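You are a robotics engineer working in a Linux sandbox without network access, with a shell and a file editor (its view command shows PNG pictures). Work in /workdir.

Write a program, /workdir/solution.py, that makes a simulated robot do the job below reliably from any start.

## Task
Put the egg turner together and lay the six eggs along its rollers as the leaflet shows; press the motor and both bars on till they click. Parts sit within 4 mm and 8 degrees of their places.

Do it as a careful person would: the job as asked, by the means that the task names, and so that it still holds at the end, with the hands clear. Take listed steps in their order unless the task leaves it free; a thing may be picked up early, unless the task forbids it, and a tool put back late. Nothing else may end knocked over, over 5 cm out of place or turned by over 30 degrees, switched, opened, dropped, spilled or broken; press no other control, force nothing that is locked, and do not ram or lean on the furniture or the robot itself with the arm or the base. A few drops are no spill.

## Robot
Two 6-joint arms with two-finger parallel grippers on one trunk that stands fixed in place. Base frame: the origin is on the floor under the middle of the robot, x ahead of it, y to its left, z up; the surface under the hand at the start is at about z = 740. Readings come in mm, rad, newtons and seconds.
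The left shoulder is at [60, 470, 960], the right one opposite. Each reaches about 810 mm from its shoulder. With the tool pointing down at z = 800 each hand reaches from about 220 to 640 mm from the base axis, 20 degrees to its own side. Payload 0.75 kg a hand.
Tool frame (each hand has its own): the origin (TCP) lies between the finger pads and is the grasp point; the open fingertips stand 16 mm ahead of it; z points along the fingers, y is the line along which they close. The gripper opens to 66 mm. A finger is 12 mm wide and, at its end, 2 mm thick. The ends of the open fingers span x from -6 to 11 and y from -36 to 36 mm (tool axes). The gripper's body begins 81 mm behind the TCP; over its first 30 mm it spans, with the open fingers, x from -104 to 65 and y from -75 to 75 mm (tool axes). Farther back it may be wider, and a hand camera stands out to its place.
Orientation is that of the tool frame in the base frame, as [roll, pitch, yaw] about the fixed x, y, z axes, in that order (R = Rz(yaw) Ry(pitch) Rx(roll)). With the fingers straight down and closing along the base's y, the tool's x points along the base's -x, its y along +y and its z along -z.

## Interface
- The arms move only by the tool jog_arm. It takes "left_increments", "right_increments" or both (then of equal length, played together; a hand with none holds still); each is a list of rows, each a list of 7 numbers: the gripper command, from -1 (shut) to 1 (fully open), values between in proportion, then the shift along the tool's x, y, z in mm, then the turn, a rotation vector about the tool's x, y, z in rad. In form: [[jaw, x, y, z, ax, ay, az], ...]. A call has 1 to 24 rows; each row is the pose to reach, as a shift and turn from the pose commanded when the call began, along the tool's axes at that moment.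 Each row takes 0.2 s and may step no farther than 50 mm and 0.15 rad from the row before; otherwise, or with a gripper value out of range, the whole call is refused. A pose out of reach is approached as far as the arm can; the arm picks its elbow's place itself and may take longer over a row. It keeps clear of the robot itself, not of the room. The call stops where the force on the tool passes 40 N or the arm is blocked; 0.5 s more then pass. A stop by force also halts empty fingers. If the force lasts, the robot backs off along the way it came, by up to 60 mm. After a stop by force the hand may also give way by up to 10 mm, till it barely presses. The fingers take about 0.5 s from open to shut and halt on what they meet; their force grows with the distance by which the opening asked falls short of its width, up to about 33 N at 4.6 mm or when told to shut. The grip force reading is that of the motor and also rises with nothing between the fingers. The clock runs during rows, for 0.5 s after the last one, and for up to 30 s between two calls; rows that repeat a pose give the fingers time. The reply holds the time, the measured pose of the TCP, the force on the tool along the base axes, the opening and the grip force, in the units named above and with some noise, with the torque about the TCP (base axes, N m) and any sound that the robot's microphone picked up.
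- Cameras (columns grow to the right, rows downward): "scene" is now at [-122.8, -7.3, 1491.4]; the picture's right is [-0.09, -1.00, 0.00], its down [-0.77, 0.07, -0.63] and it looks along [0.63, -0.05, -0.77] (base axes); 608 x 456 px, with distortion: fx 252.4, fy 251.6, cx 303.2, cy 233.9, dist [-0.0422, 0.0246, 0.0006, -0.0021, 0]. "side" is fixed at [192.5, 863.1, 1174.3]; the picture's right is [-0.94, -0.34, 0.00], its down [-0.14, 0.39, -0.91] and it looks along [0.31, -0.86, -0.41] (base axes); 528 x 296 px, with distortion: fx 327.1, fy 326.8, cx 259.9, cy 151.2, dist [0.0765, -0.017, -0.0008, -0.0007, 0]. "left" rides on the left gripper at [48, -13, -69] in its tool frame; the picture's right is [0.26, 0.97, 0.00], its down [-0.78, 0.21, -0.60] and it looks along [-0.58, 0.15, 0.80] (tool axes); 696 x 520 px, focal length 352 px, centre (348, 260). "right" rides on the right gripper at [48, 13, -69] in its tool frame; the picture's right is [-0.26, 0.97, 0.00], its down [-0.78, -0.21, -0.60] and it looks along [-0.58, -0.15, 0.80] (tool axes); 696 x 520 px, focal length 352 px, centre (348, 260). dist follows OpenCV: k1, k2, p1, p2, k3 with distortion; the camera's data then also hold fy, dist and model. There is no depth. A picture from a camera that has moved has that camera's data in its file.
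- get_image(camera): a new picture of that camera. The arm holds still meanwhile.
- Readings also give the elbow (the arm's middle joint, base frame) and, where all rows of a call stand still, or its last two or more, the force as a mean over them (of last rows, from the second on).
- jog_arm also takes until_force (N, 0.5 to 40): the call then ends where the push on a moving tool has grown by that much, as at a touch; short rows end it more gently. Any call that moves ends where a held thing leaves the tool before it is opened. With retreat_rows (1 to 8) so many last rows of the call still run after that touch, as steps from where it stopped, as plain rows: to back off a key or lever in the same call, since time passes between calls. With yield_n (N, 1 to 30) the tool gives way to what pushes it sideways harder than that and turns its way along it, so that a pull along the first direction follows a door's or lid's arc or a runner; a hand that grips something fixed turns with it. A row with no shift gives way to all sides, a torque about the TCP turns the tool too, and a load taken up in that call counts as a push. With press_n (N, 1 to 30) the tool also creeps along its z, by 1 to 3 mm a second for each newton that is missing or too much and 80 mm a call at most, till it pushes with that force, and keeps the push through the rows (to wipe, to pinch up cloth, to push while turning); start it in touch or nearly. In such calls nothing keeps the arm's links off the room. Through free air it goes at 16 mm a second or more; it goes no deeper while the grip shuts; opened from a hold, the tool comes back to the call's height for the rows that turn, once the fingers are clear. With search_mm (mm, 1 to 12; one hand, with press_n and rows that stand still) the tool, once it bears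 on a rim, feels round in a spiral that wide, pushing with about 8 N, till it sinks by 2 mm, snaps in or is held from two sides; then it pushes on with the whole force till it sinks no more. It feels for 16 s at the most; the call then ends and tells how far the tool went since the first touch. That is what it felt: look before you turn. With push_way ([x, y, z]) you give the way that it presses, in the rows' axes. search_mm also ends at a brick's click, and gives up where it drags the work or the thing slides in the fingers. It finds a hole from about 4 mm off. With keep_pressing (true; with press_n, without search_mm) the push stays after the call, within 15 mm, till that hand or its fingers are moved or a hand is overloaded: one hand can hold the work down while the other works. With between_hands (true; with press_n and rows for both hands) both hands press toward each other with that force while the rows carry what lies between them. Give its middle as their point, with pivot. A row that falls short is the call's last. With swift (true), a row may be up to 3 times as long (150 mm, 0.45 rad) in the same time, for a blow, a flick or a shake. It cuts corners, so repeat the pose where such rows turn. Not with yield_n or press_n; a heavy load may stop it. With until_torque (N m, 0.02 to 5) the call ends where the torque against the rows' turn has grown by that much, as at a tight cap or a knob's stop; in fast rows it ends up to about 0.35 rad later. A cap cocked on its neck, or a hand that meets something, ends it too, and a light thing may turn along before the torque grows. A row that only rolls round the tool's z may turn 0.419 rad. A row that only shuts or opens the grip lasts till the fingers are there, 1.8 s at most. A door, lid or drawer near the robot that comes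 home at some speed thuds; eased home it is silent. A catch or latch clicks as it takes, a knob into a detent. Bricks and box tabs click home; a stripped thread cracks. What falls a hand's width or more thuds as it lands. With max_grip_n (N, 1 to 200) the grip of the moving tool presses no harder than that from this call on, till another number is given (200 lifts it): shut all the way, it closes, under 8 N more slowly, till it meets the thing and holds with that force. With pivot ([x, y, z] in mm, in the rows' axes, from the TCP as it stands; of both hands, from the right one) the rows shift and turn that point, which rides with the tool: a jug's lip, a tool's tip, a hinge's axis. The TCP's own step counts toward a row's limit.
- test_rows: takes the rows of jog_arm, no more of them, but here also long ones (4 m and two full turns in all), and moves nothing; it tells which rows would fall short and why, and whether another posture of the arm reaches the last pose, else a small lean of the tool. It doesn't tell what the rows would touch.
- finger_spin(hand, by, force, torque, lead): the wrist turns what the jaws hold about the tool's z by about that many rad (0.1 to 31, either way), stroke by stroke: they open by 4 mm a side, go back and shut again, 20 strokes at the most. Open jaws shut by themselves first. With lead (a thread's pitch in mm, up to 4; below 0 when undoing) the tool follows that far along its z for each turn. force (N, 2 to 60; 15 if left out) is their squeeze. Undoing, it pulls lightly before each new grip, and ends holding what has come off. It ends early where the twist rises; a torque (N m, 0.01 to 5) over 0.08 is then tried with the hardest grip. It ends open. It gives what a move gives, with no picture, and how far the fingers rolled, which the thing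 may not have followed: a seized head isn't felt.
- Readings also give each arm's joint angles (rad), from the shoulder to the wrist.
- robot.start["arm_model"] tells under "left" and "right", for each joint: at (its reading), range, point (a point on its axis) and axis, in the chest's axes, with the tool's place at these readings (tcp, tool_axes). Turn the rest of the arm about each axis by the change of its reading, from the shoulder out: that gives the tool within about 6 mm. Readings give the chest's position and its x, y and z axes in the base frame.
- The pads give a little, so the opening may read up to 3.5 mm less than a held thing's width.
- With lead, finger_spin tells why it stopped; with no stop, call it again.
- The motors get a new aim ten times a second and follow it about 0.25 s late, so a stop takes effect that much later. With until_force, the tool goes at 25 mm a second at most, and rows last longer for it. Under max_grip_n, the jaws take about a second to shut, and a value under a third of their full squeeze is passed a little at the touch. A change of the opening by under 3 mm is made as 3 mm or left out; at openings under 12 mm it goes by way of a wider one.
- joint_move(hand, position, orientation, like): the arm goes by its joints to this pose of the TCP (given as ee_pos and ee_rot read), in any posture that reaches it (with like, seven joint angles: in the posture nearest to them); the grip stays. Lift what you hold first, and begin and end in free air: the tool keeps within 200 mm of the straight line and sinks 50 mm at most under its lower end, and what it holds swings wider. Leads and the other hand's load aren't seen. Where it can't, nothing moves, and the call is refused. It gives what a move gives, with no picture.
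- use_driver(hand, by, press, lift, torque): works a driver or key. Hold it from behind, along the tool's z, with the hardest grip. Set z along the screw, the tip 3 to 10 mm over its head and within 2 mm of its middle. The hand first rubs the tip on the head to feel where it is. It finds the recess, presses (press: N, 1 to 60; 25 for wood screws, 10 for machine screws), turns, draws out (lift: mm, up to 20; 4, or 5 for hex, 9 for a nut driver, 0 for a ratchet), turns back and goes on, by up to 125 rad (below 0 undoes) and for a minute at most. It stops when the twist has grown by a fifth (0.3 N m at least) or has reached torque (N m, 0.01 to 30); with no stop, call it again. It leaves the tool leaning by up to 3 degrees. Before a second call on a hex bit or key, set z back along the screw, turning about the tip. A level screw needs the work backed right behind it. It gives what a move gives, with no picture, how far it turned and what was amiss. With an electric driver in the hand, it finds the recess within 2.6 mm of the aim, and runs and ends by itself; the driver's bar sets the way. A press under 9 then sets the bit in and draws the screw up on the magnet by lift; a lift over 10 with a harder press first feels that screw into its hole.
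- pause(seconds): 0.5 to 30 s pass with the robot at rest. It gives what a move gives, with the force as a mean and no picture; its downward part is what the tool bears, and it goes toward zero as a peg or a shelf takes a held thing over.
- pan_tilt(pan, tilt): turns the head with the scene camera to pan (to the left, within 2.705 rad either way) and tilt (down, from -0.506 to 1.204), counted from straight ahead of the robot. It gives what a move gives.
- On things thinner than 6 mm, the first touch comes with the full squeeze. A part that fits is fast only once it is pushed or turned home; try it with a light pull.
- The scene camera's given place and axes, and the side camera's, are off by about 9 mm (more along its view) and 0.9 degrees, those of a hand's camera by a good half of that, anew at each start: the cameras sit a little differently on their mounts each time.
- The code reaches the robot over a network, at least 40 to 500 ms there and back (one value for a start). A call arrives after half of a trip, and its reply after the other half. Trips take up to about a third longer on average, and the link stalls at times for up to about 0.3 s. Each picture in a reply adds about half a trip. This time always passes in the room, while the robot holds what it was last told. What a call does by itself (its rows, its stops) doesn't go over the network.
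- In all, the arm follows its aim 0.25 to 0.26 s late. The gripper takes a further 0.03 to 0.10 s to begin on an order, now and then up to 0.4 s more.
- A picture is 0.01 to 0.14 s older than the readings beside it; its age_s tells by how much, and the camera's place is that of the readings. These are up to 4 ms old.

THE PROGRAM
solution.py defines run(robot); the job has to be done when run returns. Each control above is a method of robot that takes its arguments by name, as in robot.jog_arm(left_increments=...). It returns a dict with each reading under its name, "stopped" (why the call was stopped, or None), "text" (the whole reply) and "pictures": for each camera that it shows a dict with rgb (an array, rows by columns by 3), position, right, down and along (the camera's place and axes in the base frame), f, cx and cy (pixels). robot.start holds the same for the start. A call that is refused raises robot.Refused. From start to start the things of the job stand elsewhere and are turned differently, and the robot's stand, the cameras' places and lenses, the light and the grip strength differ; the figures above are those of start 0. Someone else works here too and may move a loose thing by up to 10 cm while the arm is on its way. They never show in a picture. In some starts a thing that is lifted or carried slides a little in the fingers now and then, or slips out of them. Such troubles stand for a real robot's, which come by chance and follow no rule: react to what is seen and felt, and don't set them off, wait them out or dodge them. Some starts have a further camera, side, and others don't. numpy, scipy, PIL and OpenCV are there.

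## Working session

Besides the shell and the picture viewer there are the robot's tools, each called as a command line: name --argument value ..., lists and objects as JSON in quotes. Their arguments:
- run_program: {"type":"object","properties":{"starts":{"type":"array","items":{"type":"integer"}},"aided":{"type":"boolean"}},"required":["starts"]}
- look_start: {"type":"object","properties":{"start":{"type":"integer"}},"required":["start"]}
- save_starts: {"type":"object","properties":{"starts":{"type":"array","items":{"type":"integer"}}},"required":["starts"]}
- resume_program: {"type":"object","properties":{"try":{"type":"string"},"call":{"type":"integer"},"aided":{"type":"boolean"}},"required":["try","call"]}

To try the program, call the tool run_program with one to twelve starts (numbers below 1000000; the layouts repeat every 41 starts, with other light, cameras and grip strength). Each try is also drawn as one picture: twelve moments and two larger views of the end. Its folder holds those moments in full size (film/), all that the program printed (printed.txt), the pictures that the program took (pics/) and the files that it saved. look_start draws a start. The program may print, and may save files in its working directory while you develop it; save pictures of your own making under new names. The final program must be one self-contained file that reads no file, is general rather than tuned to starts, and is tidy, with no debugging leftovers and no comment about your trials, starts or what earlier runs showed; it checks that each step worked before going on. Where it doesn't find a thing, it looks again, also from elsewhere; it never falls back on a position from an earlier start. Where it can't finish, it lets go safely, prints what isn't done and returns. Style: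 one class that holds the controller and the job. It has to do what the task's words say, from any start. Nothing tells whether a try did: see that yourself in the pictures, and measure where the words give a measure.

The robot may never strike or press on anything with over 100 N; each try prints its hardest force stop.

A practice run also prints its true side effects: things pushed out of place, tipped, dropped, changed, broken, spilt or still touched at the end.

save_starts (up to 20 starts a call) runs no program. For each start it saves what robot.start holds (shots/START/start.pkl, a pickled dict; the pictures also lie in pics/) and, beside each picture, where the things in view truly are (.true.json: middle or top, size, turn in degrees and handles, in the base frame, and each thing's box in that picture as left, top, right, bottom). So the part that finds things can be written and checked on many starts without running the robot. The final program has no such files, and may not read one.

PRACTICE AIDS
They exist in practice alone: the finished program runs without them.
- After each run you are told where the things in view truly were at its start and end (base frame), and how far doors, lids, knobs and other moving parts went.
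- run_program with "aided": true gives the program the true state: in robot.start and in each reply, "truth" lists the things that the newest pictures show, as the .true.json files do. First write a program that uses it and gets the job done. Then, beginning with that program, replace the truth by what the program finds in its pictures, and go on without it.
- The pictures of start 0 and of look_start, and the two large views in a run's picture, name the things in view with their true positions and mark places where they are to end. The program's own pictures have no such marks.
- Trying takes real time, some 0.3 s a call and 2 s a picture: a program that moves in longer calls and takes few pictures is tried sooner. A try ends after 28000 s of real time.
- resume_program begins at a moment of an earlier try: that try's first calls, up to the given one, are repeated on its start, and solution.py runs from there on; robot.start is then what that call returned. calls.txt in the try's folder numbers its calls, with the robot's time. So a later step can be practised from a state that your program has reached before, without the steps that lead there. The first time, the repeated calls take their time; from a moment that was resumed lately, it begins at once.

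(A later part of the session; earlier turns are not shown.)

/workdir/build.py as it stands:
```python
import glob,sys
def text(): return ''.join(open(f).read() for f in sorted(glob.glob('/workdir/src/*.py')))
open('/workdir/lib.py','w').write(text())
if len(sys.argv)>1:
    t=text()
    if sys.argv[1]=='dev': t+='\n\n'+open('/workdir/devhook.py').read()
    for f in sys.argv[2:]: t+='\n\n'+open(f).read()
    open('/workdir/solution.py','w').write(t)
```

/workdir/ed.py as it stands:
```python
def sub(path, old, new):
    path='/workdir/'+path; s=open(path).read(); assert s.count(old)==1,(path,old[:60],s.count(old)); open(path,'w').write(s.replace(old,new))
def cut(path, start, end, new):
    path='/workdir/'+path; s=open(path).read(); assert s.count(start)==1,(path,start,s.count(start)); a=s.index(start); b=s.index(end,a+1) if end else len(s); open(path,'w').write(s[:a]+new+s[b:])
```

```bash
cd /workdir && cat src/n_job.py | cut -c1-260
```

```text
    # ------------------------------------------------------------ keeping track of things

    def parts(self, own):
        return [thing for thing in self.things if thing.kind is own]

    def others(self, thing):
        return near([other for other in self.things if other is not thing], thing.kind, thing.at)

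    def set_frame(self, at):
        """Move the frame, and all that is seated in it."""
        frame = self.things[0]
        at = pose((*at[:2, 3], TABLE), along(at[:3, 0] * [1, 1, 0]))
        change = at @ inverse(frame.at)
        for thing in self.things:
            if thing.seat is not None:
                thing.at = change @ thing.at
        frame.at = self.frame = at

    def see_frame(self, view, slack=6):
        """Check on the frame. Returns False only where enough of it should show and it is not there."""
        others = self.others(self.things[0])
        close = fit(FRAME, self.frame, [view], (0.5, 0.5, 0.4, 0.001, 0.001, 0.002), (5, 3, 3), others)
        if close.count > 100 and close.score < 0.85:
            moved = refit(FRAME_KIND, self.frame, [view], others, (slack, slack, 0.1), (0.001, 0.001, slack / 300))
            if moved.count > 100 and moved.score > max(close.score + 0.14, 0.75):
                self.set_frame(moved.at)
                return True
        if close.score > 0.7:
            self.set_frame(nudged(self.frame, offset(self.frame, close.at) * close.count / (close.count + 400)))
        return close.score > 0.5 or close.count < 200

    def see_part(self, thing, views, slack):
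        """Refit a part. Its depth and tilt in a picture are least certain, so prefer a pose in which it would rest."""
        own, before, others = thing.kind, thing.at, self.others(thing)
        free = refit_part(own, before, views, others, slack)
        seen = free.count >= 20 and (free.score > 0.6 or own is IDLER and fills(own, free.at, views[-1], ()))
        if seen:
            at = upturned(own, free.at)
            ray = views[-1].camera[:3, 3] - at[:3, 3]
            for rest in self.resting(thing, at):
                start = pose(at[:3, 3] + ray * (rest[2, 3] - at[2, 3]) / max(ray[2], 50), rest[:3, :3])
                result = fit(own.model, start, views, (3, 3, 0.3, 0.003, 0.003, 0.1), (5, 3, 3), others)
                if result.score > free.score - own.noise:
                    at = upturned(own, result.at)
                    break
            if own.long:
                lengthwise = free.at if shows_ends(own, at, views[-1]) else before
                at = shifted(at, at[:3, 1] * (at[:3, 1] @ (lengthwise - at)[:3, 3]))
                at = shifted(at, at[:3, 1] * slid_along(own, at, views[-1]))
            thing.at, thing.seat = at, seat_of(own, at, self.frame)
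        return self.see_idler_seat(thing, before, views[-1]) or seen if own is IDLER else seen

    def see_idler_seat(self, thing, near_to, view):
        """A gear's teeth give edges everywhere, so tell by its colour whether it lies in a seat."""
        alike = [other.at for other in self.parts(IDLER) if other is not thing]
        for k, seat in enumerate(IDLER.seats):
            if np.linalg.norm((self.frame @ seat - near_to)[:3, 3]) < 14 and fills(IDLER, self.frame @ seat, view, alike):
                thing.at, thing.seat = thing.at if thing.seat == k else self.frame @ seat, k
                return True
        thing.seat = None
        return False

    def resting(self, thing, at):
        """The poses near a given one in which a part would be borne by a seat, or by what is under it."""
        own, poses = thing.kind, []
        tilts = [at] if own is EGG else [settled(own, at), at]
        for seat in own.seats:
            if np.linalg.norm((self.frame @ seat - at)[:3, 3]) < 9:
                poses += [shifted(tilts[0], Z * (self.frame @ seat - at)[2, 3])]
        ground = self.ground(thing)
        for tilt in tilts:
            shaken = np.array([shifted(tilt, (x, y, 0)) for x, y in product((-2, -1, 0, 1, 2), repeat=2)])
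            rise = lift(ground, shaken, own.skin, 0).min()
            if abs(rise) < 7:
                poses.append(shifted(tilt, Z * rise))
        return poses

    def recognise(self, thing, view):
        """Make sure, from close by, which way round a part lies."""
        own, middle = thing.kind, apply(thing.at, thing.kind.middle)
        guesses = [thing.at, pose(middle) @ HALF_TURN @ pose(-middle) @ thing.at]
        if len(lying(own)) < 30:
            poses = np.array([shifted(at, middle * [1, 1, 0]) for at in lying(own)])
            rises = lift(self.ground(thing), poses, own.skin, 0)
            guesses += [shifted(at, Z * rise) for at, rise in zip(poses, rises) if rise < 15]
        others = self.others(thing)
        rival, known = identify(own, guesses, [view], others), refit_part(own, thing.at, [view], others, 6)
        if rival.score > max(merit(own, known) + 0.03, 0.6):
            thing.at = upturned(own, rival.at)
        return self.see_part(thing, [view], 6)

    def see_around(self, thing, view):
        """Bring what lies round a part up to date."""
        def within(other, reach):
            points = apply(inverse(other.at) @ thing.at, thing.kind.skin[::9])
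            return distance(other.kind.model.solids, points, reach).min() < reach

        if within(self.things[0], 50):
            self.see_frame(view)
        for other in self.things[2:]:
            if other is not thing and other.seat is None and within(other, 35):
                self.see_part(other, [view], 4)

    def see_held(self, arm, view):
        """Refit what a hand holds; it can slide between the pads and turn about their closing line."""
        held, tool = arm.held, self.tool(arm)
        own, before, pad = held.thing.kind, held.thing.at, pose(PAD - Z * 4)
        result = refit(own, before, [view], (), (3, 0.5, 2), (0.01, 0.01, 0.01), tool[:3, :3])
        slides = product([0] if own.long else (0, -6, 6), (0, 6), (0, -0.15, 0.15, -0.3, 0.3))
        for x, z, turn in [(0, 0, 0)] if result.score > 0.8 else slides:
            start = tool @ pad @ screw(np.array([x, 0, z, 0, turn, 0])) @ inverse(pad) @ held.at
            other = fit(own.model, start, [view], (4, 0.5, 4, 0.02, 0.1, 0.02), (16, 8, 4, 3), axes=tool[:3, :3])
            if other.count >= 20 and other.score > result.score + (0.2 if own is EGG else own.noise):
                result = other
        if result.score > 0.55 or own is IDLER:
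            at = by_teeth(result.at, view) if own is IDLER else result.at
            if own.long:  # a bar's end shows at too flat an angle for more than a comparison with the first look
                slid = at[:3, 1] @ (at - before)[:3, 3]
                held.bias = slid if held.bias is None else held.bias
                at = shifted(at, -at[:3, 1] * (held.bias if abs(slid - held.bias) > 2 else slid))
                at = shifted(at, at[:3, 1] * slid_along(own, at, view))
            held.thing.at, held.at = at, inverse(tool) @ at

    def see_egg(self, thing, views):
        """Tell from two pictures how an egg is pitched and which end is the pointed one."""
        others = self.others(thing)
        thing.at = pointed(true_axis(EGG, thing.at, views, others), views, others)
        thing.seat = seat_of(EGG, thing.at, self.frame)

    def look_across(self, arm, thing, view):
        """Take a second picture of a part, from the side of its length that tells the most."""
        across = np.arctan2(thing.at[1, 0], thing.at[0, 0]) + np.pi / 2
        tools = [self.vantage(arm, thing.at[:3, 3], 190, leaning(0.5, toward, toward + np.pi + aside))
                 for toward in (across, across + np.pi) for aside in (-1.2, 0, 1.2)]

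        def shown(tool):
            rays = [unit(thing.at[:3, 3] - camera[:3, 3]) for camera in (view.camera, tool @ arm.mount)]
            return abs(np.cross(*rays) @ thing.at[:3, 0]) - 0.1 * strain(arm, tool)

        self.go(arm, max(tools, key=shown))
        return self.look(arm)

    def inspect(self):
        """Look at the frame from both sides and check all that has been laid into it and is not yet held in."""
        closed = any(thing.seat is not None for thing in self.parts(GEAR_BAR))
        laid = [thing for thing in self.things if thing.seat is not None and not thing.pressed
                and not (closed and thing.kind in (IDLER, ROLLER))]
        views = []
        for arm in self.arms:
            self.set_jaws(arm, FULL_OPENING)
            self.go(arm, self.vantage(arm, apply(self.frame, Z * 30), 270, leaning(0.35, -arm.side * 1.5, arm.side * 1.6)))
            views.append(self.look(arm))
            if not self.see_frame(views[-1], 12):
                return False
        for thing in laid:
            before = thing.at, thing.seat
            for view in views:
                thing.at, thing.seat = before
                if self.see_part(thing, [view], 3) and thing.seat is not None:
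                    break
            else:
                thing.seat = None
            if thing.kind is EGG and thing.seat is not None:
                self.see_egg(thing, views)
        return True

    def overview(self, ahead=35, away=370):
        """Pictures that look down on the whole table, each time from other places."""
        aside, views = 28 * (self.overviews % 3), []
        self.overviews += 1
        spots = [self.frame[:3, 3] + [ahead, y - aside, 0] for y in range(-480, 620, 84)]
        for arm in self.arms:
            self.set_jaws(arm, FULL_OPENING)
            for spot in sorted((spot for spot in spots if arm.side * spot[1] > -70), key=lambda spot: arm.side * spot[1]):
                self.go(arm, self.vantage(arm, spot, away, leaning(0.25, arm.side * np.pi / 2, arm.side * np.pi / 2)))
                views.append(self.look(arm))
                views[-1].table = table_colour(views[-1])
            arm.table = np.median([view.table for view in views if view.arm is arm], 0)
        return views

    def allowed(self):
        """The places on the table where a part may lie."""
        x, y = self.things[1].at[:2, 3]
        return (cv2.dilate(self.tall, disc(4)) == 0) & (CELLS[..., 0] > x + TABLE_EDGE - 12) & (np.abs(CELLS[..., 1] - y) < 680)

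    def find_parts(self, views):
        """Find every part that is not yet seated, looking again from elsewhere for any that does not show."""
        self.things = self.things[:2] + [thing for thing in self.things[2:] if thing.seat is not None]
        for elsewhere, least in ((None, SURE), ((-50, 320), SURE), ((110, 320), LIKELY)):
            missing = [own for own in (GEAR_BAR, FRONT_BAR, ROLLER, EGG, IDLER, MOTOR, THERMOMETER)
                       if len(self.parts(own)) < len(own.seats)]
            views = views + self.overview(*elsewhere) if elsewhere and missing else views
            for own in missing:
                self.things += search(own, len(own.seats) - len(self.parts(own)), views, self.things, self.allowed(), least)

    def survey(self):
        """Find everything anew that may have moved."""
        if not self.inspect():
            for found in search(FRAME_KIND, 1, self.overview(), [], self.allowed(), LIKELY):
                self.set_frame(found.at)
            if not self.inspect():
                raise Lost("the frame is not to be seen")
        self.find_parts(self.overview())

    # ------------------------------------------------------------ taking and setting down

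    def draw_up(self, arm, by):
        now = self.tool(arm)
        self.glide(arm, self.above(arm, now, now[2, 3] + by), speed=8)

    def look_from(self, arm, tool):
        """Take a picture with the open hand at a pose, or as far above it as keeps it well clear."""
        self.go(arm, shifted(tool, Z * max(headroom(self.ground(), arm, tool[None], FULL_OPENING, 8, 8)[0] + 20, 0)))
        return self.look(arm)

    def size_up(self, move):
        """Look at a part from above, and plan its move anew by what shows."""
        arm, thing, own, tool = move.arm, move.thing, move.thing.kind, move.pick.tool
        self.set_jaws(arm, FULL_OPENING)
        level = leaning(0, 0, np.arctan2(tool[1, 0], tool[0, 0]))
        view = self.look_from(arm, self.vantage(arm, thing.at[:3, 3] + 70 * level[:, 0], 290, level) if own.long
                              else tool @ pose(Z * -55))
        self.see_around(thing, view)
        if not self.recognise(thing, view):
            raise Lost(f"the {own.name} is not where it was")
        if own is EGG:
            self.see_egg(thing, [view, self.look_across(arm, thing, view)])
        if own.long:
            over_ends = [self.vantage(arm, end, 125, level, TABLE) for end in ends_of(own, thing.at)]
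            nearest = min(over_ends, key=lambda at: strain(arm, at) + np.linalg.norm((at - tool)[:3, 3]) / 50)
            self.see_part(thing, [self.look_from(arm, nearest)], 4)
        ground = self.ground(thing)
        goal = move.goal if move.seat is None else self.frame @ own.seats[move.seat]
        places = places_of(own, goal, ground, [arm], move.seat)
        return view, best_move(thing, picks_of(own, thing.at, ground, [arm]), places, goal, move.seat)

    def pick(self, planned):
        """Take a part. Returns False where a close look shows that the move has to be planned anew."""
        arm, thing, own, seat = planned.arm, planned.thing, planned.thing.kind, planned.thing.seat
        first, move = self.size_up(planned)
        if move.cost > min(FEASIBLE, planned.cost + 2 * EASY) or thing.seat not in (None, seat):
            return False
        thing.tried[move.grasp] = 2 * thing.tried[move.grasp] + 2
        grip, before = inverse(thing.at) @ move.pick.tool, thing.at
        low = ground_of(0 * self.tall, self.things)
        lifts = [headroom(low, arm, move.pick.tool[None], gap, 4, 4)[0] for gap in (0, 20, 40)]
        clear = max(rise for rise in lifts if rise < lifts[0] + 40)
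        if headroom(self.ground(), arm, move.pick.tool[None], FULL_OPENING, 4, 4)[0] > clear + 7:
            self.set_jaws(arm, move.pick.opening)
        self.swing(arm, shifted(move.pick.tool, Z * (clear + 9)), 0)
        same_way = np.linalg.norm(offset(planned.pick.tool, move.pick.tool)[3:]) < 0.5 and not own.long
        if not self.see_part(thing, [first] * bool(same_way) + [self.look(arm)], 2):
            raise Lost(f"the {own.name} is not where it was")
        tool = nudged(before, misfit(own, before, thing.at)) @ grip
        if np.isnan(joints_for(arm, np.array([tool, shifted(tool, Z * (clear + 10))]))).any():
            return False
        self.set_jaws(arm, move.pick.opening)
        for _ in range(2):
            self.line_up(arm, shifted(tool, Z * clear), PAD[None], 1.0)
            if self.lower(arm, tool) < 3:
                break
        else:
            raise Trouble(f"the fingers met something beside the {own.name}")
        miss = offset(np.eye(4), inverse(tool) @ self.tool(arm)) * [1, 0, 1, 0, 1, 0]
        self.set_jaws(arm, 0, own.force)
        grasp = own.grasps[move.grasp]
        if not -(0.65 * grasp.width if grasp.rough else 4.5) < arm.opening - grasp.width < 2.5:
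            self.set_jaws(arm, move.pick.opening)
            raise Trouble(f"the {own.name} is not in the fingers")
        arm.held = Record(thing=thing, at=inverse(grip @ screw(miss)), width=arm.opening, origin=thing.at, bias=None)
        thing.seat = None
        if own.long:
            self.see_held(arm, self.look(arm))
        self.draw_up(arm, own.engage + 15)
        return True

    def ways_down(self, arm, goal, ground, seat=None):
        """How to have the tool so that what it holds is at a goal."""
        own, grasp = arm.held.thing.kind, Record(at=inverse(arm.held.at), width=arm.held.width)
        return approaches(own, goal, arm, ground, [grasp], drops_of(own, seat))[0]

    def way_down(self, arm, goal, seat):
        way = self.ways_down(arm, goal, self.ground(), seat)
        if way.cost > FEASIBLE:
            raise Trouble(f"the {arm.held.thing.kind.name} cannot be set down as it is held")
        return way

    def take_aim(self, arm, at_frame):
        """Check on what a hand holds, and on the frame if that is where it goes."""
        self.check_grip(arm)
        view = self.look(arm)
        self.see_held(arm, view)
        if at_frame and not (self.see_frame(view) or self.see_frame(view, 15)):
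            raise Lost("the frame is not where it was")

    def check_grip(self, arm):
        if arm.held and arm.opening < arm.held.width / 2:
            thing, arm.held = arm.held.thing, None
            self.things.remove(thing)
            raise Lost(f"the {thing.kind.name} slipped out of the fingers")

    def place(self, arm, goal, seat=None):
        """Set down what a hand holds. Where it lands on a rim, lift it, look, and try a little to the side."""
        thing, own, at_frame = arm.held.thing, arm.held.thing.kind, seat is not None
        spot = own.seats[seat] if at_frame else inverse(self.frame) @ goal
        for attempt, aside in enumerate(own.asides):
            if attempt % 3 == 0:
                way = self.way_down(arm, self.frame @ spot, seat)
                self.go(arm, shifted(way.tool, Z * (own.engage + (90 if attempt else 35))))
                self.take_aim(arm, at_frame)
            way = self.way_down(arm, self.frame @ spot, seat)
            self.swing(arm, shifted(way.tool, Z * (own.engage + 9)), 0)
            self.take_aim(arm, at_frame)
            at = way.tool @ arm.held.at
            tool = nudged(at, misfit(own, at, self.frame @ shifted(spot, (*aside, 0)))) @ inverse(arm.held.at)
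            self.line_up(arm, shifted(tool, Z * (own.engage + 1)), apply(arm.held.at, own.skin), 0.7)
            self.sounds = ""
            leeway = min(own.leeway, own.engage - 6 - way.lift) if at_frame else 8
            if self.lower(arm, shifted(tool, Z * way.lift)) < leeway:
                break
            self.glide(arm, shifted(tool, Z * (own.engage + 9)), speed=8)
        else:
            raise Trouble(f"the {own.name} does not go into its place")
        self.check_grip(arm)
        self.set_jaws(arm, way.opening)
        arm.held, thing.at = None, upturned(own, self.frame @ spot)
        thing.pressed = own.clicks and at_frame and self.clicked()
        self.draw_up(arm, 60 - way.lift)
        if headroom(self.ground(), arm, self.tool(arm)[None], FULL_OPENING, 4, 4)[0] < 0:
            self.set_jaws(arm, FULL_OPENING)
        view = self.look(arm)
        if at_frame:
            self.see_frame(view)
        if not (self.see_part(thing, [view], 4) and (thing.seat is not None) == at_frame or self.recognise(thing, view)):
            raise Lost(f"the {own.name} did not stay where it was put")

    def put_aside(self, arm):
        """Set down what a hand holds on a free spot, or else where it came from."""
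        ground = self.ground()
        spots = [*free_spots(arm.held.thing, ground, self.things[1].at, [{arm: 0}]), Record(at=arm.held.origin, cost=4)]
        self.place(arm, min(spots, key=lambda spot: spot.cost + self.ways_down(arm, spot.at, ground).cost).at)

    def clicked(self):
        return "snap" in self.sounds or "click" in self.sounds

    def push_down(self, thing, point):
        """Push on a point of a part with the shut fingertips, harder and harder. Returns whether it clicked."""
        spot = apply(thing.at, point)
        tools = ATTITUDES.copy()
        tools[:, :3, 3] = spot - tools[:, :3, :3] @ PAD
        costs = [wobble(arm, tools) + (np.arccos(-tools[:, 2, 2]) / 0.4) ** 2
                 + 10 * np.maximum(headroom(self.ground(), arm, tools, 0, 2, 8) - 4, 0) for arm in self.arms]
        side, k = np.unravel_index(np.argmin(costs), np.shape(costs))
        arm = self.arms[side]
        self.set_jaws(arm, FULL_OPENING)
        self.go(arm, shifted(tools[k], Z * 35))
        if not self.see_frame(self.look(arm)):
            raise Lost("the frame is not where it was")
        tool = shifted(tools[k], apply(thing.at, point) - spot)
        self.set_jaws(arm, 0)
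        self.line_up(arm, shifted(tool, Z * 4), PAD[None], 1.5)
        self.sounds = ""
        self.lower(arm, tool)
        start, rates = arm.command, jacobian(arm.hand, arm.read + arm.zero)[2]
        for force in range(4, 45, 4):
            if self.clicked() or not self.play(arm, [start - rates * force / STIFFNESS] * 2):
                break
        if not arm.astray:
            self.play(arm, [start])
        self.draw_up(arm, 50)
        return self.clicked()

    def press(self, thing):
        """Press a part home: in its middle, and if it does not click there, toward its ends too."""
        half, top = thing.kind.model.corners[:, 1:].max(0)
        for share in (0, 0.6, -0.6):
            if self.push_down(thing, np.array([0, share * half, top])):
                break
            if not self.inspect():
                raise Lost("the frame is not where it was")
            if thing.seat is None:
                raise Trouble(f"the {thing.kind.name} is not in its place")
        else:
            self.doubts.append(f"the {thing.kind.name} is in its place and was pressed hard, but no click was heard")
        thing.pressed = True

    # ------------------------------------------------------------ the job

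    def filled(self, own):
        return {thing.seat for thing in self.parts(own) if thing.seat is not None and (thing.pressed or not own.clicks)}

    def undone(self):
        """The kinds of part that are not all in place, in the leaflet's order."""
        return [own for own in KINDS if len(self.filled(own)) < len(own.seats)]

    def advance(self, own):
        """Do the next thing for a kind of part, and check the frame once the kind is complete."""
        proud = [thing for thing in self.parts(own) if own.clicks and thing.seat is not None]
        if proud:
            self.press(proud[0])
        else:
            move = fetch_early(self.things, self.tall, self.arms) or plan(own, self.things, self.tall, self.arms)
            if move is None:
                raise Lost(f"no {own.name} is seen that can be reached")
            if self.pick(move):
                self.place(move.arm, move.goal, move.seat)
        if own not in self.undone() and not self.inspect():
            raise Lost("the frame is not where it was")

    def free_hands(self):
        """Get both hands clear of the work and empty."""
        for arm in self.arms:
            self.rise(arm, CLEAR_HEIGHT)
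            self.check_grip(arm)
            if arm.held:
                self.put_aside(arm)

    def let_go(self, arm):
        """Lower whatever a hand still holds onto what is under it, and take the hand away."""
        if arm.held:
            now = self.tool(arm)
            self.lower(arm, shifted(now, Z * lift(self.ground(), now[None], self.bulk(arm), 2, 1, arm.deck)[0]))
            self.set_jaws(arm, arm.held.width + 12)
            arm.held = None
        self.park(arm)

    def attempt(self, step, *arguments):
        """Carry out a step. Returns what went wrong, if anything did."""
        try:
            step(*arguments)
        except (Trouble, self.robot.Refused, ValueError) as trouble:
            print(f"Trouble: {trouble}")
            return trouble
        return None

    def next_step(self):
        if not self.things:
            self.set_up()
        self.free_hands()
        if self.lost:
            self.survey()
            self.lost = False
        if self.undone():
            self.advance(self.undone()[0])

    def work(self):
        troubles, best = 0, 0
        for _ in range(MOST_STEPS):
            trouble = self.attempt(self.next_step)
            self.lost = self.lost or isinstance(trouble, (Lost, ValueError))
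            done = sum(len(self.filled(own)) for own in KINDS)
            troubles, best = (troubles if done <= best else 0) + (trouble is not None), max(best, done)
            if troubles > MOST_TROUBLES or not (self.undone() or self.lost):
                break
        self.attempt(self.free_hands)
        for arm in self.arms:
            self.attempt(self.let_go, arm)
        for doubt in self.doubts:
            print(f"Not sure: {doubt}")
        print("Not done: " + ", ".join(own.name for own in self.undone()) if self.undone() else "Done.")
```

```bash
cd /workdir && python - <<'E'
from ed import sub
sub('src/n_job.py', "abs(slid - held.bias) > 2 else slid", "abs(slid - held.bias) > 3 else slid")
E
python build.py && python build.py dev && ls resume.txt 2>/dev/null; cat src/m_arm.py | cut -c1-220
```

```text
# ---------------------------------------------------------------- controller and job

def leaning(tilt, toward, heading):
    """Tool axes: fingers down with the camera's side toward heading, then tilted toward an azimuth."""
    return spin(np.array([np.sin(toward), -np.cos(toward), 0]) * tilt) @ spin(Z * heading) @ np.diag([1.0, -1, -1])


ATTITUDES = np.array([pose(axes=leaning(*np.radians(angles))) for angles in product(
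    range(0, 46, 9), range(0, 360, 30), range(0, 360, 15)) if angles[0] or not angles[1]])
CLEAR_HEIGHT = TABLE + 125
MOST_STEPS, MOST_TROUBLES = 150, 6
STIFFNESS = np.array([300e3, 250e3, 250e3, 80e3, 80e3, 80e3])  # N mm a rad


def blind_spots(mount, opening):
    return rimmed(silhouette(fingers(round(opening)), inverse(mount), grow=4))


def sighting(view, target, found):
    """Where a camera saw the frame (target 0) or the racks (1), and how much that tells."""
    spread = np.linalg.inv(found.information) + np.diag([0.35] * 3 + [0.0015] * 3) ** 2
    return Record(arm=view.arm, read=view.read, target=target, at=inverse(view.camera) @ found.at,
                  weight=np.linalg.cholesky(np.linalg.inv(spread)).T)


class EggTurner:
    def __init__(self, robot):
        self.robot = robot
        self.arms = [Record(hand=hand, side=np.sign(SHOULDER[hand][1]), zero=np.zeros(6), base=np.zeros(3), mount=MOUNT[hand],
                            deck=DECK, table=BROWN, sense=np.zeros(6), learned=np.zeros((2, 6)), jaw=1.0, held=None,
                            command=None, astray=True) for hand in SHOULDER]
        self.frame, self.things, self.tall = None, [], np.zeros(CELLS.shape[:2], np.float32)
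        self.sounds, self.doubts, self.overviews, self.lost = "", [], 0, False
        self.take_readings(robot.start)

    # ------------------------------------------------------------ moving

    def take_readings(self, reply):
        for arm in self.arms:
            axes = Rotation.from_euler("xyz", reply[f"{arm.hand}_ee_rot"]).as_matrix()
            arm.read = backward(arm.hand, pose(reply[f"{arm.hand}_ee_pos"], axes))
            arm.opening = reply[f"{arm.hand}_grip_width"]
            arm.force = np.array(reply.get(f"{arm.hand}_mean force", reply[f"{arm.hand}_ft_force"]))

    @staticmethod
    def tool(arm):
        return pose_for(arm, arm.read)

    def take_command(self, arm):
        """Make the commanded pose a known one by a short joint move in free air."""
        joints = arm.read - np.eye(6)[1] * 0.04
        at = forward(arm.hand, joints)
        self.take_readings(self.robot.joint_move(
            hand=arm.hand, position=at[:3, 3].tolist(), orientation=Rotation.from_matrix(at[:3, :3]).as_euler("xyz").tolist(),
            like=np.insert(joints, 2, 0).tolist()))
        arm.command, arm.astray, arm.learned = joints, False, np.zeros((2, 6))

    def play(self, arm, commands, **options):
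        """Send joint commands as rows of tool poses. Returns whether they all ran."""
        rows = []
        for start, end in zip([arm.command, *commands], commands):
            end = np.clip(end, LOWEST, HIGHEST)
            start = rows[-1] if rows else start
            step = jacobian(arm.hand, (start + end) / 2) @ (end - start)
            count = int(max(np.linalg.norm(step[:3]) / 44, np.linalg.norm(step[3:]) / 0.135, np.abs(end - start).max() / 0.2))
            rows += list(np.linspace(start, end, count + 2)[1:])
        for batch in np.array_split(rows, (len(rows) + 23) // 24):
            back = inverse(forward(arm.hand, arm.command))
            steps = [back @ forward(arm.hand, joints) for joints in batch]
            increments = [[arm.jaw, *step[:3, 3].tolist(), *turn_of(step).tolist()] for step in steps]
            reply = self.robot.jog_arm(**{f"{arm.hand}_increments": increments}, **options)
            self.take_readings(reply)
            self.sounds += reply["text"].lower()
            arm.command = batch[-1]
            if reply["stopped"] or "robot's body" in reply["text"]:
                arm.command, arm.astray = arm.read - lag(arm.hand, arm.read, np.ones(6)), True
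                return False
        return True

    def follow(self, arm, path, touch=False):
        """Follow joint angles, allowing for sag and friction, and learn from where the arm comes to rest."""
        last, commands = arm.read, []

        def command_for(joints):
            share = (arm.sense + 1) / 2
            return joints - lag(arm.hand, joints, arm.sense) - share * arm.learned[1] - (1 - share) * arm.learned[0]

        arm.sense = arm.sense * [0, 1, 0, 0, 0, 0]
        sense = np.clip(arm.sense + (path[min(2, len(path) - 1)] - last) / SOFTNESS, -1, 1)
        if abs(sense[1] - arm.sense[1]) > 1:
            arm.sense = sense * [0, 1, 0, 0, 0, 0]
            commands.append(command_for(last))
        for joints in path:
            arm.sense = np.clip(arm.sense + (joints - last) / SOFTNESS, -1, 1)
            commands.append(command_for(joints))
            last = joints
        if not self.play(arm, commands + commands[-1:]):
            self.check_grip(arm)
            raise Trouble(f"the {arm.hand} arm was stopped")
        if not (touch or arm.astray):
            if np.linalg.norm((self.tool(arm) - pose_for(arm, last))[:3, 3]) > 13:
                arm.astray = True
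                raise Trouble(f"the {arm.hand} hand met something on its way")
            miss = np.clip(arm.read - last, -0.012, 0.012) * 0.35
            miss[1] *= abs(arm.sense[1]) > 0.9
            arm.learned = np.clip(arm.learned + miss * np.array([1 - arm.sense, 1 + arm.sense]) / 2, -0.02, 0.02)

    def glide(self, arm, target, speed=12.0, touch=False):
        """Move in a straight line, by at most speed mm a row, and slow down at the end."""
        start = self.tool(arm)
        step = offset(start, target)
        length = max(np.linalg.norm(step[:3]), 150 * np.linalg.norm(step[3:]), 0.01)
        left = [0.0]
        while left[-1] + min(speed, 1.2 + 0.5 * left[-1]) < length:
            left.append(left[-1] + min(speed, 1.2 + 0.5 * left[-1]))
        path = joints_for(arm, np.array([nudged(start, step * (1 - rest / length)) for rest in left[::-1]]))
        if np.isnan(path).any():
            raise Trouble(f"the {arm.hand} arm cannot reach that far")
        self.follow(arm, path, touch)

    def travel(self, arm, target):
        """Swing through free air to a pose, never sinking below the straight line."""
        start, end = arm.read, joints_for(arm, target)
        count = int(np.abs(end - start) @ [14, 10, 8, 5, 5, 6]) + 3
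        shares = np.linspace(0, 1, count + 1)[1:]
        shares = 0.4 * shares + 0.6 * (1 - np.cos(np.pi * shares)) / 2
        path = []
        for share, height in zip(shares, np.interp(shares, (0, 1), (self.tool(arm)[2, 3], target[2, 3]))):
            joints = start + (end - start) * share
            at = pose_for(arm, joints)
            raised = joints_for(arm, shifted(at, Z * max(height - at[2, 3], 0)))
            path.append(joints if np.isnan(raised).any() else raised)
        arm.learned *= 0.8
        self.follow(arm, path)

    def rise(self, arm, height):
        """Come out from under what is tall, and lift to a height."""
        start = self.backed_off(arm, self.tool(arm))
        for stop in (start, self.above(arm, start, height)):
            if stop[2, 3] > self.tool(arm)[2, 3] + 5:
                self.glide(arm, stop, speed=20)

    def backed_off(self, arm, at):
        """A pose moved up and back till the hand can rise straight from it, past the basket's rim."""
        poses = np.array([shifted(at, (-4 * k, 0, 6 * k)) for k in range(15)])
        return poses[np.argmax(lift(ground_of(self.tall, []), poses, self.bulk(arm), 8) <= 0)]

    def above(self, arm, at, height):
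        """A pose raised to a height, and drawn in toward the shoulder where the arm is too short for that."""
        at = shifted(at, Z * max(height - at[2, 3], 0))
        inward = unit((SHOULDER[arm.hand] - at[:3, 3]) * [1, 1, 0])
        for _ in range(60):
            if joints_for(arm, at)[2] > 0.4:
                break
            at = shifted(at, inward * 3)
        return at

    def ground(self, *without):
        return ground_of(self.tall, self.things, *without, *(arm.held.thing for arm in self.arms if arm.held))

    def bulk(self, arm):
        """Points on the gripper and on what it holds, in the tool's axes."""
        finger = np.r_[FINGER_END[::3], FINGER_REST] + Y * arm.opening / 2
        load = [apply(arm.held.at, arm.held.thing.kind.skin)] if arm.held else []
        return np.concatenate([BODY, finger, finger * [1, -1, 1], *load])

    def swing(self, arm, target, height):
        """Go to a pose at no less than a height on the way, and over the top of all that is known."""
        target = self.above(arm, target, 0)
        end = self.backed_off(arm, target)
        self.rise(arm, 0)
        poses = np.array([pose_for(arm, joints) for joints in np.linspace(arm.read, joints_for(arm, end), 50)])
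        height = max(height, (poses[:, 2, 3] + lift(self.ground(), poses, self.bulk(arm), 8, 8, arm.deck + 8)).max())
        self.rise(arm, max(height, CLEAR_HEIGHT * arm.astray))
        if arm.astray:
            self.take_command(arm)
        stops = self.above(arm, end, height), end, target
        self.travel(arm, stops[0])
        for last, stop in zip(stops, stops[1:]):
            if stop[2, 3] < last[2, 3] - 1:
                self.glide(arm, stop, speed=20)

    def go(self, arm, target):
        self.park(self.arms[arm is self.arms[0]])
        self.swing(arm, target, CLEAR_HEIGHT * (np.linalg.norm((target - self.tool(arm))[:2, 3]) > 70))

    def park(self, arm):
        rest = pose((300, arm.side * 500, TABLE + 250), leaning(0, 0, np.pi))
        if np.linalg.norm(self.tool(arm)[:3, 3] - rest[:3, 3]) > 60:
            self.swing(arm, rest, CLEAR_HEIGHT)

    def line_up(self, arm, target, points, tolerance):
        """Come down toward a pose in short stages, till points on the tool rest close enough to their plumb lines."""
        for attempt in range(10):
            height = (4.5, 3, 1.5, 0)[attempt % 4]
            if attempt and height == 4.5:
                self.glide(arm, shifted(target, Z * 10))
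            self.glide(arm, shifted(target, Z * height))
            misses = (apply(self.tool(arm), points) - apply(target, points))[:, :2]
            if np.linalg.norm(misses, axis=1).max() < tolerance * (1 + attempt / 8):
                break

    def lower(self, arm, target):
        """Go straight down to a pose. Returns how far the tool stays above it."""
        self.glide(arm, target, speed=5, touch=True)
        if 0.7 < self.tool(arm)[2, 3] - target[2, 3] < 5:
            self.glide(arm, shifted(target, Z * (target[2, 3] - self.tool(arm)[2, 3])), touch=True)
        return self.tool(arm)[2, 3] - target[2, 3]

    def set_jaws(self, arm, opening, force=200):
        arm.jaw = float(2 * min(opening, FULL_OPENING) / FULL_OPENING - 1)
        if not (self.play(arm, [arm.command], max_grip_n=force) or opening and self.play(arm, [arm.command] * 4)):
            raise Trouble(f"the {arm.hand} fingers were stopped")

    # ------------------------------------------------------------ looking

    def look(self, arm):
        picture = self.robot.get_image(camera=arm.hand)["pictures"][arm.hand]
        axes = Rotation.from_matrix(np.c_[picture["right"], picture["down"], picture["along"]]).as_matrix()
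        arm.read = backward(arm.hand, pose(picture["position"], axes) @ inverse(MOUNT[arm.hand]))
        if arm.held:
            arm.held.thing.at = self.tool(arm) @ arm.held.at
        return Record(rgb=picture["rgb"], camera=self.tool(arm) @ arm.mount, blocked=blind_spots(arm.mount, arm.opening),
                      arm=arm, read=arm.read, table=arm.table)

    def vantage(self, arm, target, away, wish, lowest=CLEAR_HEIGHT):
        """A tool pose near the wished attitude from which the target shows above the fingers."""
        spot = apply(arm.mount, unit(np.array([0, -0.42, 1])) * away)
        tools = ATTITUDES.copy()
        tools[:, :3, 3] = target - ATTITUDES[:, :3, :3] @ spot
        tools[:, 2, 3] = np.maximum(tools[:, 2, 3], lowest)
        cost = strain(arm, tools) + 3 * (3 - np.einsum("nij,ij->n", tools[:, :3, :3], wish))
        if not np.isfinite(cost.min()):
            nearer = target + 20 * unit((SHOULDER[arm.hand] - target) * [1, 1, 0])
            return self.vantage(arm, nearer, away, wish, lowest)
        return tools[cost.argmin()]

    # ------------------------------------------------------------ calibration

    def calibrate_mount(self, arm, views):
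        """Find how the camera sits on the gripper from where it sees the open fingers."""
        model, found = fingers(round(arm.opening)), []
        loose = (5, 5, 6, 0.006, 0.006, 0.006)
        for view in views:
            bare = Record(rgb=view.rgb, camera=MOUNT[arm.hand], table=BROWN, blocked=rimmed(np.zeros_like(view.blocked)))
            starts = [np.eye(4), *(pose(way * 7) for way in (X, -X, Z, -Z))] if not found else [found[-1].at]
            tries = [fit(model, start, [bare], loose, (40, 20, 10), colour="finger", prior=np.eye(4)).at
                     for start in starts] + starts
            best = max((fit(model, at, [bare], loose, (10, 5, 3), prior=np.eye(4)) for at in tries), key=lambda r: r.score)
            if best.score > 0.8:
                found.append(best)
        if found:
            arm.mount = inverse(screw(np.median([offset(np.eye(4), r.at) for r in found], 0))) @ MOUNT[arm.hand]
        return bool(found)

    @staticmethod
    def find_frame(view, near=None):
        """Fit the frame to a picture from afar, starting at its yellow patch and at an earlier guess."""
        starts, view.table = [] if near is None else [near], table_colour(view)
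        for patch in blobs(view, "yellow", 6000)[:1]:
            corners = on_plane(view, cv2.convexHull(patch.astype(np.float32))[:, 0], TABLE + 15)
            starts.append(pose([*(corners.min(0) + corners.max(0))[:2] / 2, TABLE]))
        results = [Record(score=0, at=near)]
        for start in starts:
            rough = fit(FRAME, start, [view], (25, 25, 15, 0.1, 0.1, 0.1), (80, 60, 40, 20, 10), colour="yellow")
            results.append(fit(FRAME, rough.at, [view], (10, 10, 10, 0.05, 0.05, 0.05), (8, 4, 3)))
        return max(results, key=lambda r: r.score)

    def solve_arms(self, sightings):
        """Find the joints' zero errors, the arms' own places and those of frame and racks from all sightings of these."""
        def adopt(values):
            for arm, own in zip(self.arms, values[:18].reshape(2, 9)):
                arm.zero, arm.base = own[:6], own[6:]
            return [pose((x, y, TABLE), spin(Z * yaw)) for x, y, yaw in values[18:].reshape(2, 3)]

        def misses(values):
            targets, out = adopt(values), [(values - start) / doubt]
            for seen in sightings:
                camera = pose_for(seen.arm, seen.read) @ seen.arm.mount
                out.append(seen.weight @ offset(targets[seen.target], camera @ seen.at))
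            return np.concatenate(out)

        start = np.r_[np.zeros(18), np.tile([*self.frame[:2, 3], 0], 2)]
        doubt = np.r_[np.tile([0.05] * 6 + [6, 3, 2.5], 2), np.tile([200, 200, 0.03], 2)]
        guess = np.r_[np.ravel([(*arm.zero, *arm.base) for arm in self.arms]), start[18:]]
        return adopt(least_squares(misses, guess, loss="soft_l1", x_scale="jac").x)

    def calibrate(self):
        """Let each hand look at the frame from several sides, and correct its readings by what it sees."""
        sightings, views = [], []
        for arm in self.arms:
            self.take_command(arm)
        for arm in self.arms[::-1]:
            side, first, known = arm.side, len(views), len(sightings)
            for shift in (0, 150, -150):
                self.go(arm, self.vantage(arm, np.array([470, side * 40 + shift, TABLE]), 340, leaning(0, 0, side * 1.9)))
                views.append(self.look(arm))
                if self.calibrate_mount(arm, views[first:]):
                    self.correct(views[-1:])
                found = self.find_frame(views[-1], self.frame)
                if found.at is not None:
                    self.frame = self.frame if sightings else pose((*found.at[:2, 3], TABLE))
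                    break
            else:
                raise Trouble("the frame is not to be seen")
            stations = ((330, 0, 0, 110), (300, 20, -60, 180), (230, 20, 0, 45), (200, 25, -100, 120),
                        (210, 0, 0, 200), (190, 30, -20, 150), (280, 10, 0, 70), (260, 10, -60, 150))
            for away, tilt, toward, heading in stations:
                wish = leaning(*np.radians([tilt, side * toward, side * heading]))
                self.go(arm, self.vantage(arm, self.frame[:3, 3] + Y * side * (330 - away) / 3, away, wish))
                views.append(self.look(arm))
                found = self.find_frame(views[-1], self.frame)
                if found.score > 0.68:
                    sightings.append(sighting(views[-1], 0, found))
                    self.frame = self.solve_arms(sightings)[0]
                if len(sightings) == known + 5:
                    break
            if len(sightings) < known + 3 or not self.calibrate_mount(arm, views[first:]):
                raise Trouble(f"the {arm.hand} camera could not be calibrated")
            self.frame = self.solve_arms(sightings)[0]
        return views

    @staticmethod
    def correct(views):
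        """Give earlier pictures the camera's place as it is now known."""
        for view in views:
            view.camera = pose_for(view.arm, view.read) @ view.arm.mount
            view.blocked = blind_spots(view.arm.mount, FULL_OPENING)

    def set_up(self):
        """Calibrate on the frame and then on the racks too, which lie to both sides, and map what stands on the table."""
        close, wide = self.calibrate(), self.overview()
        frame = thing_of(FRAME_KIND, self.frame)
        holders = search(HOLDERS_KIND, 1, wide, [frame], np.ones(CELLS.shape[:2], bool), LIKELY)
        if not holders:
            raise Trouble("the racks are not to be seen")
        fixtures = [frame, *holders]
        for reaches in ((12, 6, 3, 3), (5, 3, 3)):
            self.correct(close + wide)
            sightings = []
            for view, (target, thing) in product(close + wide, enumerate(fixtures)):
                found = fit(thing.kind.model, thing.at, [view], (8, 8, 8, 0.02, 0.02, 0.02), reaches)
                found = fit(thing.kind.model, found.at, [view], (30, 30, 30, 0.1, 0.1, 0.1), (3, 3))
                if found.score > 0.68 and found.count > 200:
                    sightings.append(sighting(view, target, found))
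            frame.at, holders[0].at = self.solve_arms(sightings)
        self.correct(wide)
        for arm in self.arms:
            before_deck = pose((230, self.frame[1, 3] + 150 * arm.side, TABLE + 25), leaning(0, 0, arm.side * np.pi / 2))
            off = offset(forward(arm.hand, joints_for(arm, before_deck)), before_deck)
            arm.deck = DECK + np.maximum(off[[0, 2]], -4) + 3
        self.frame, self.things, self.tall = frame.at, fixtures, tall_things(wide, frame.at[0, 3] + 170)
        self.find_parts(wide)
```

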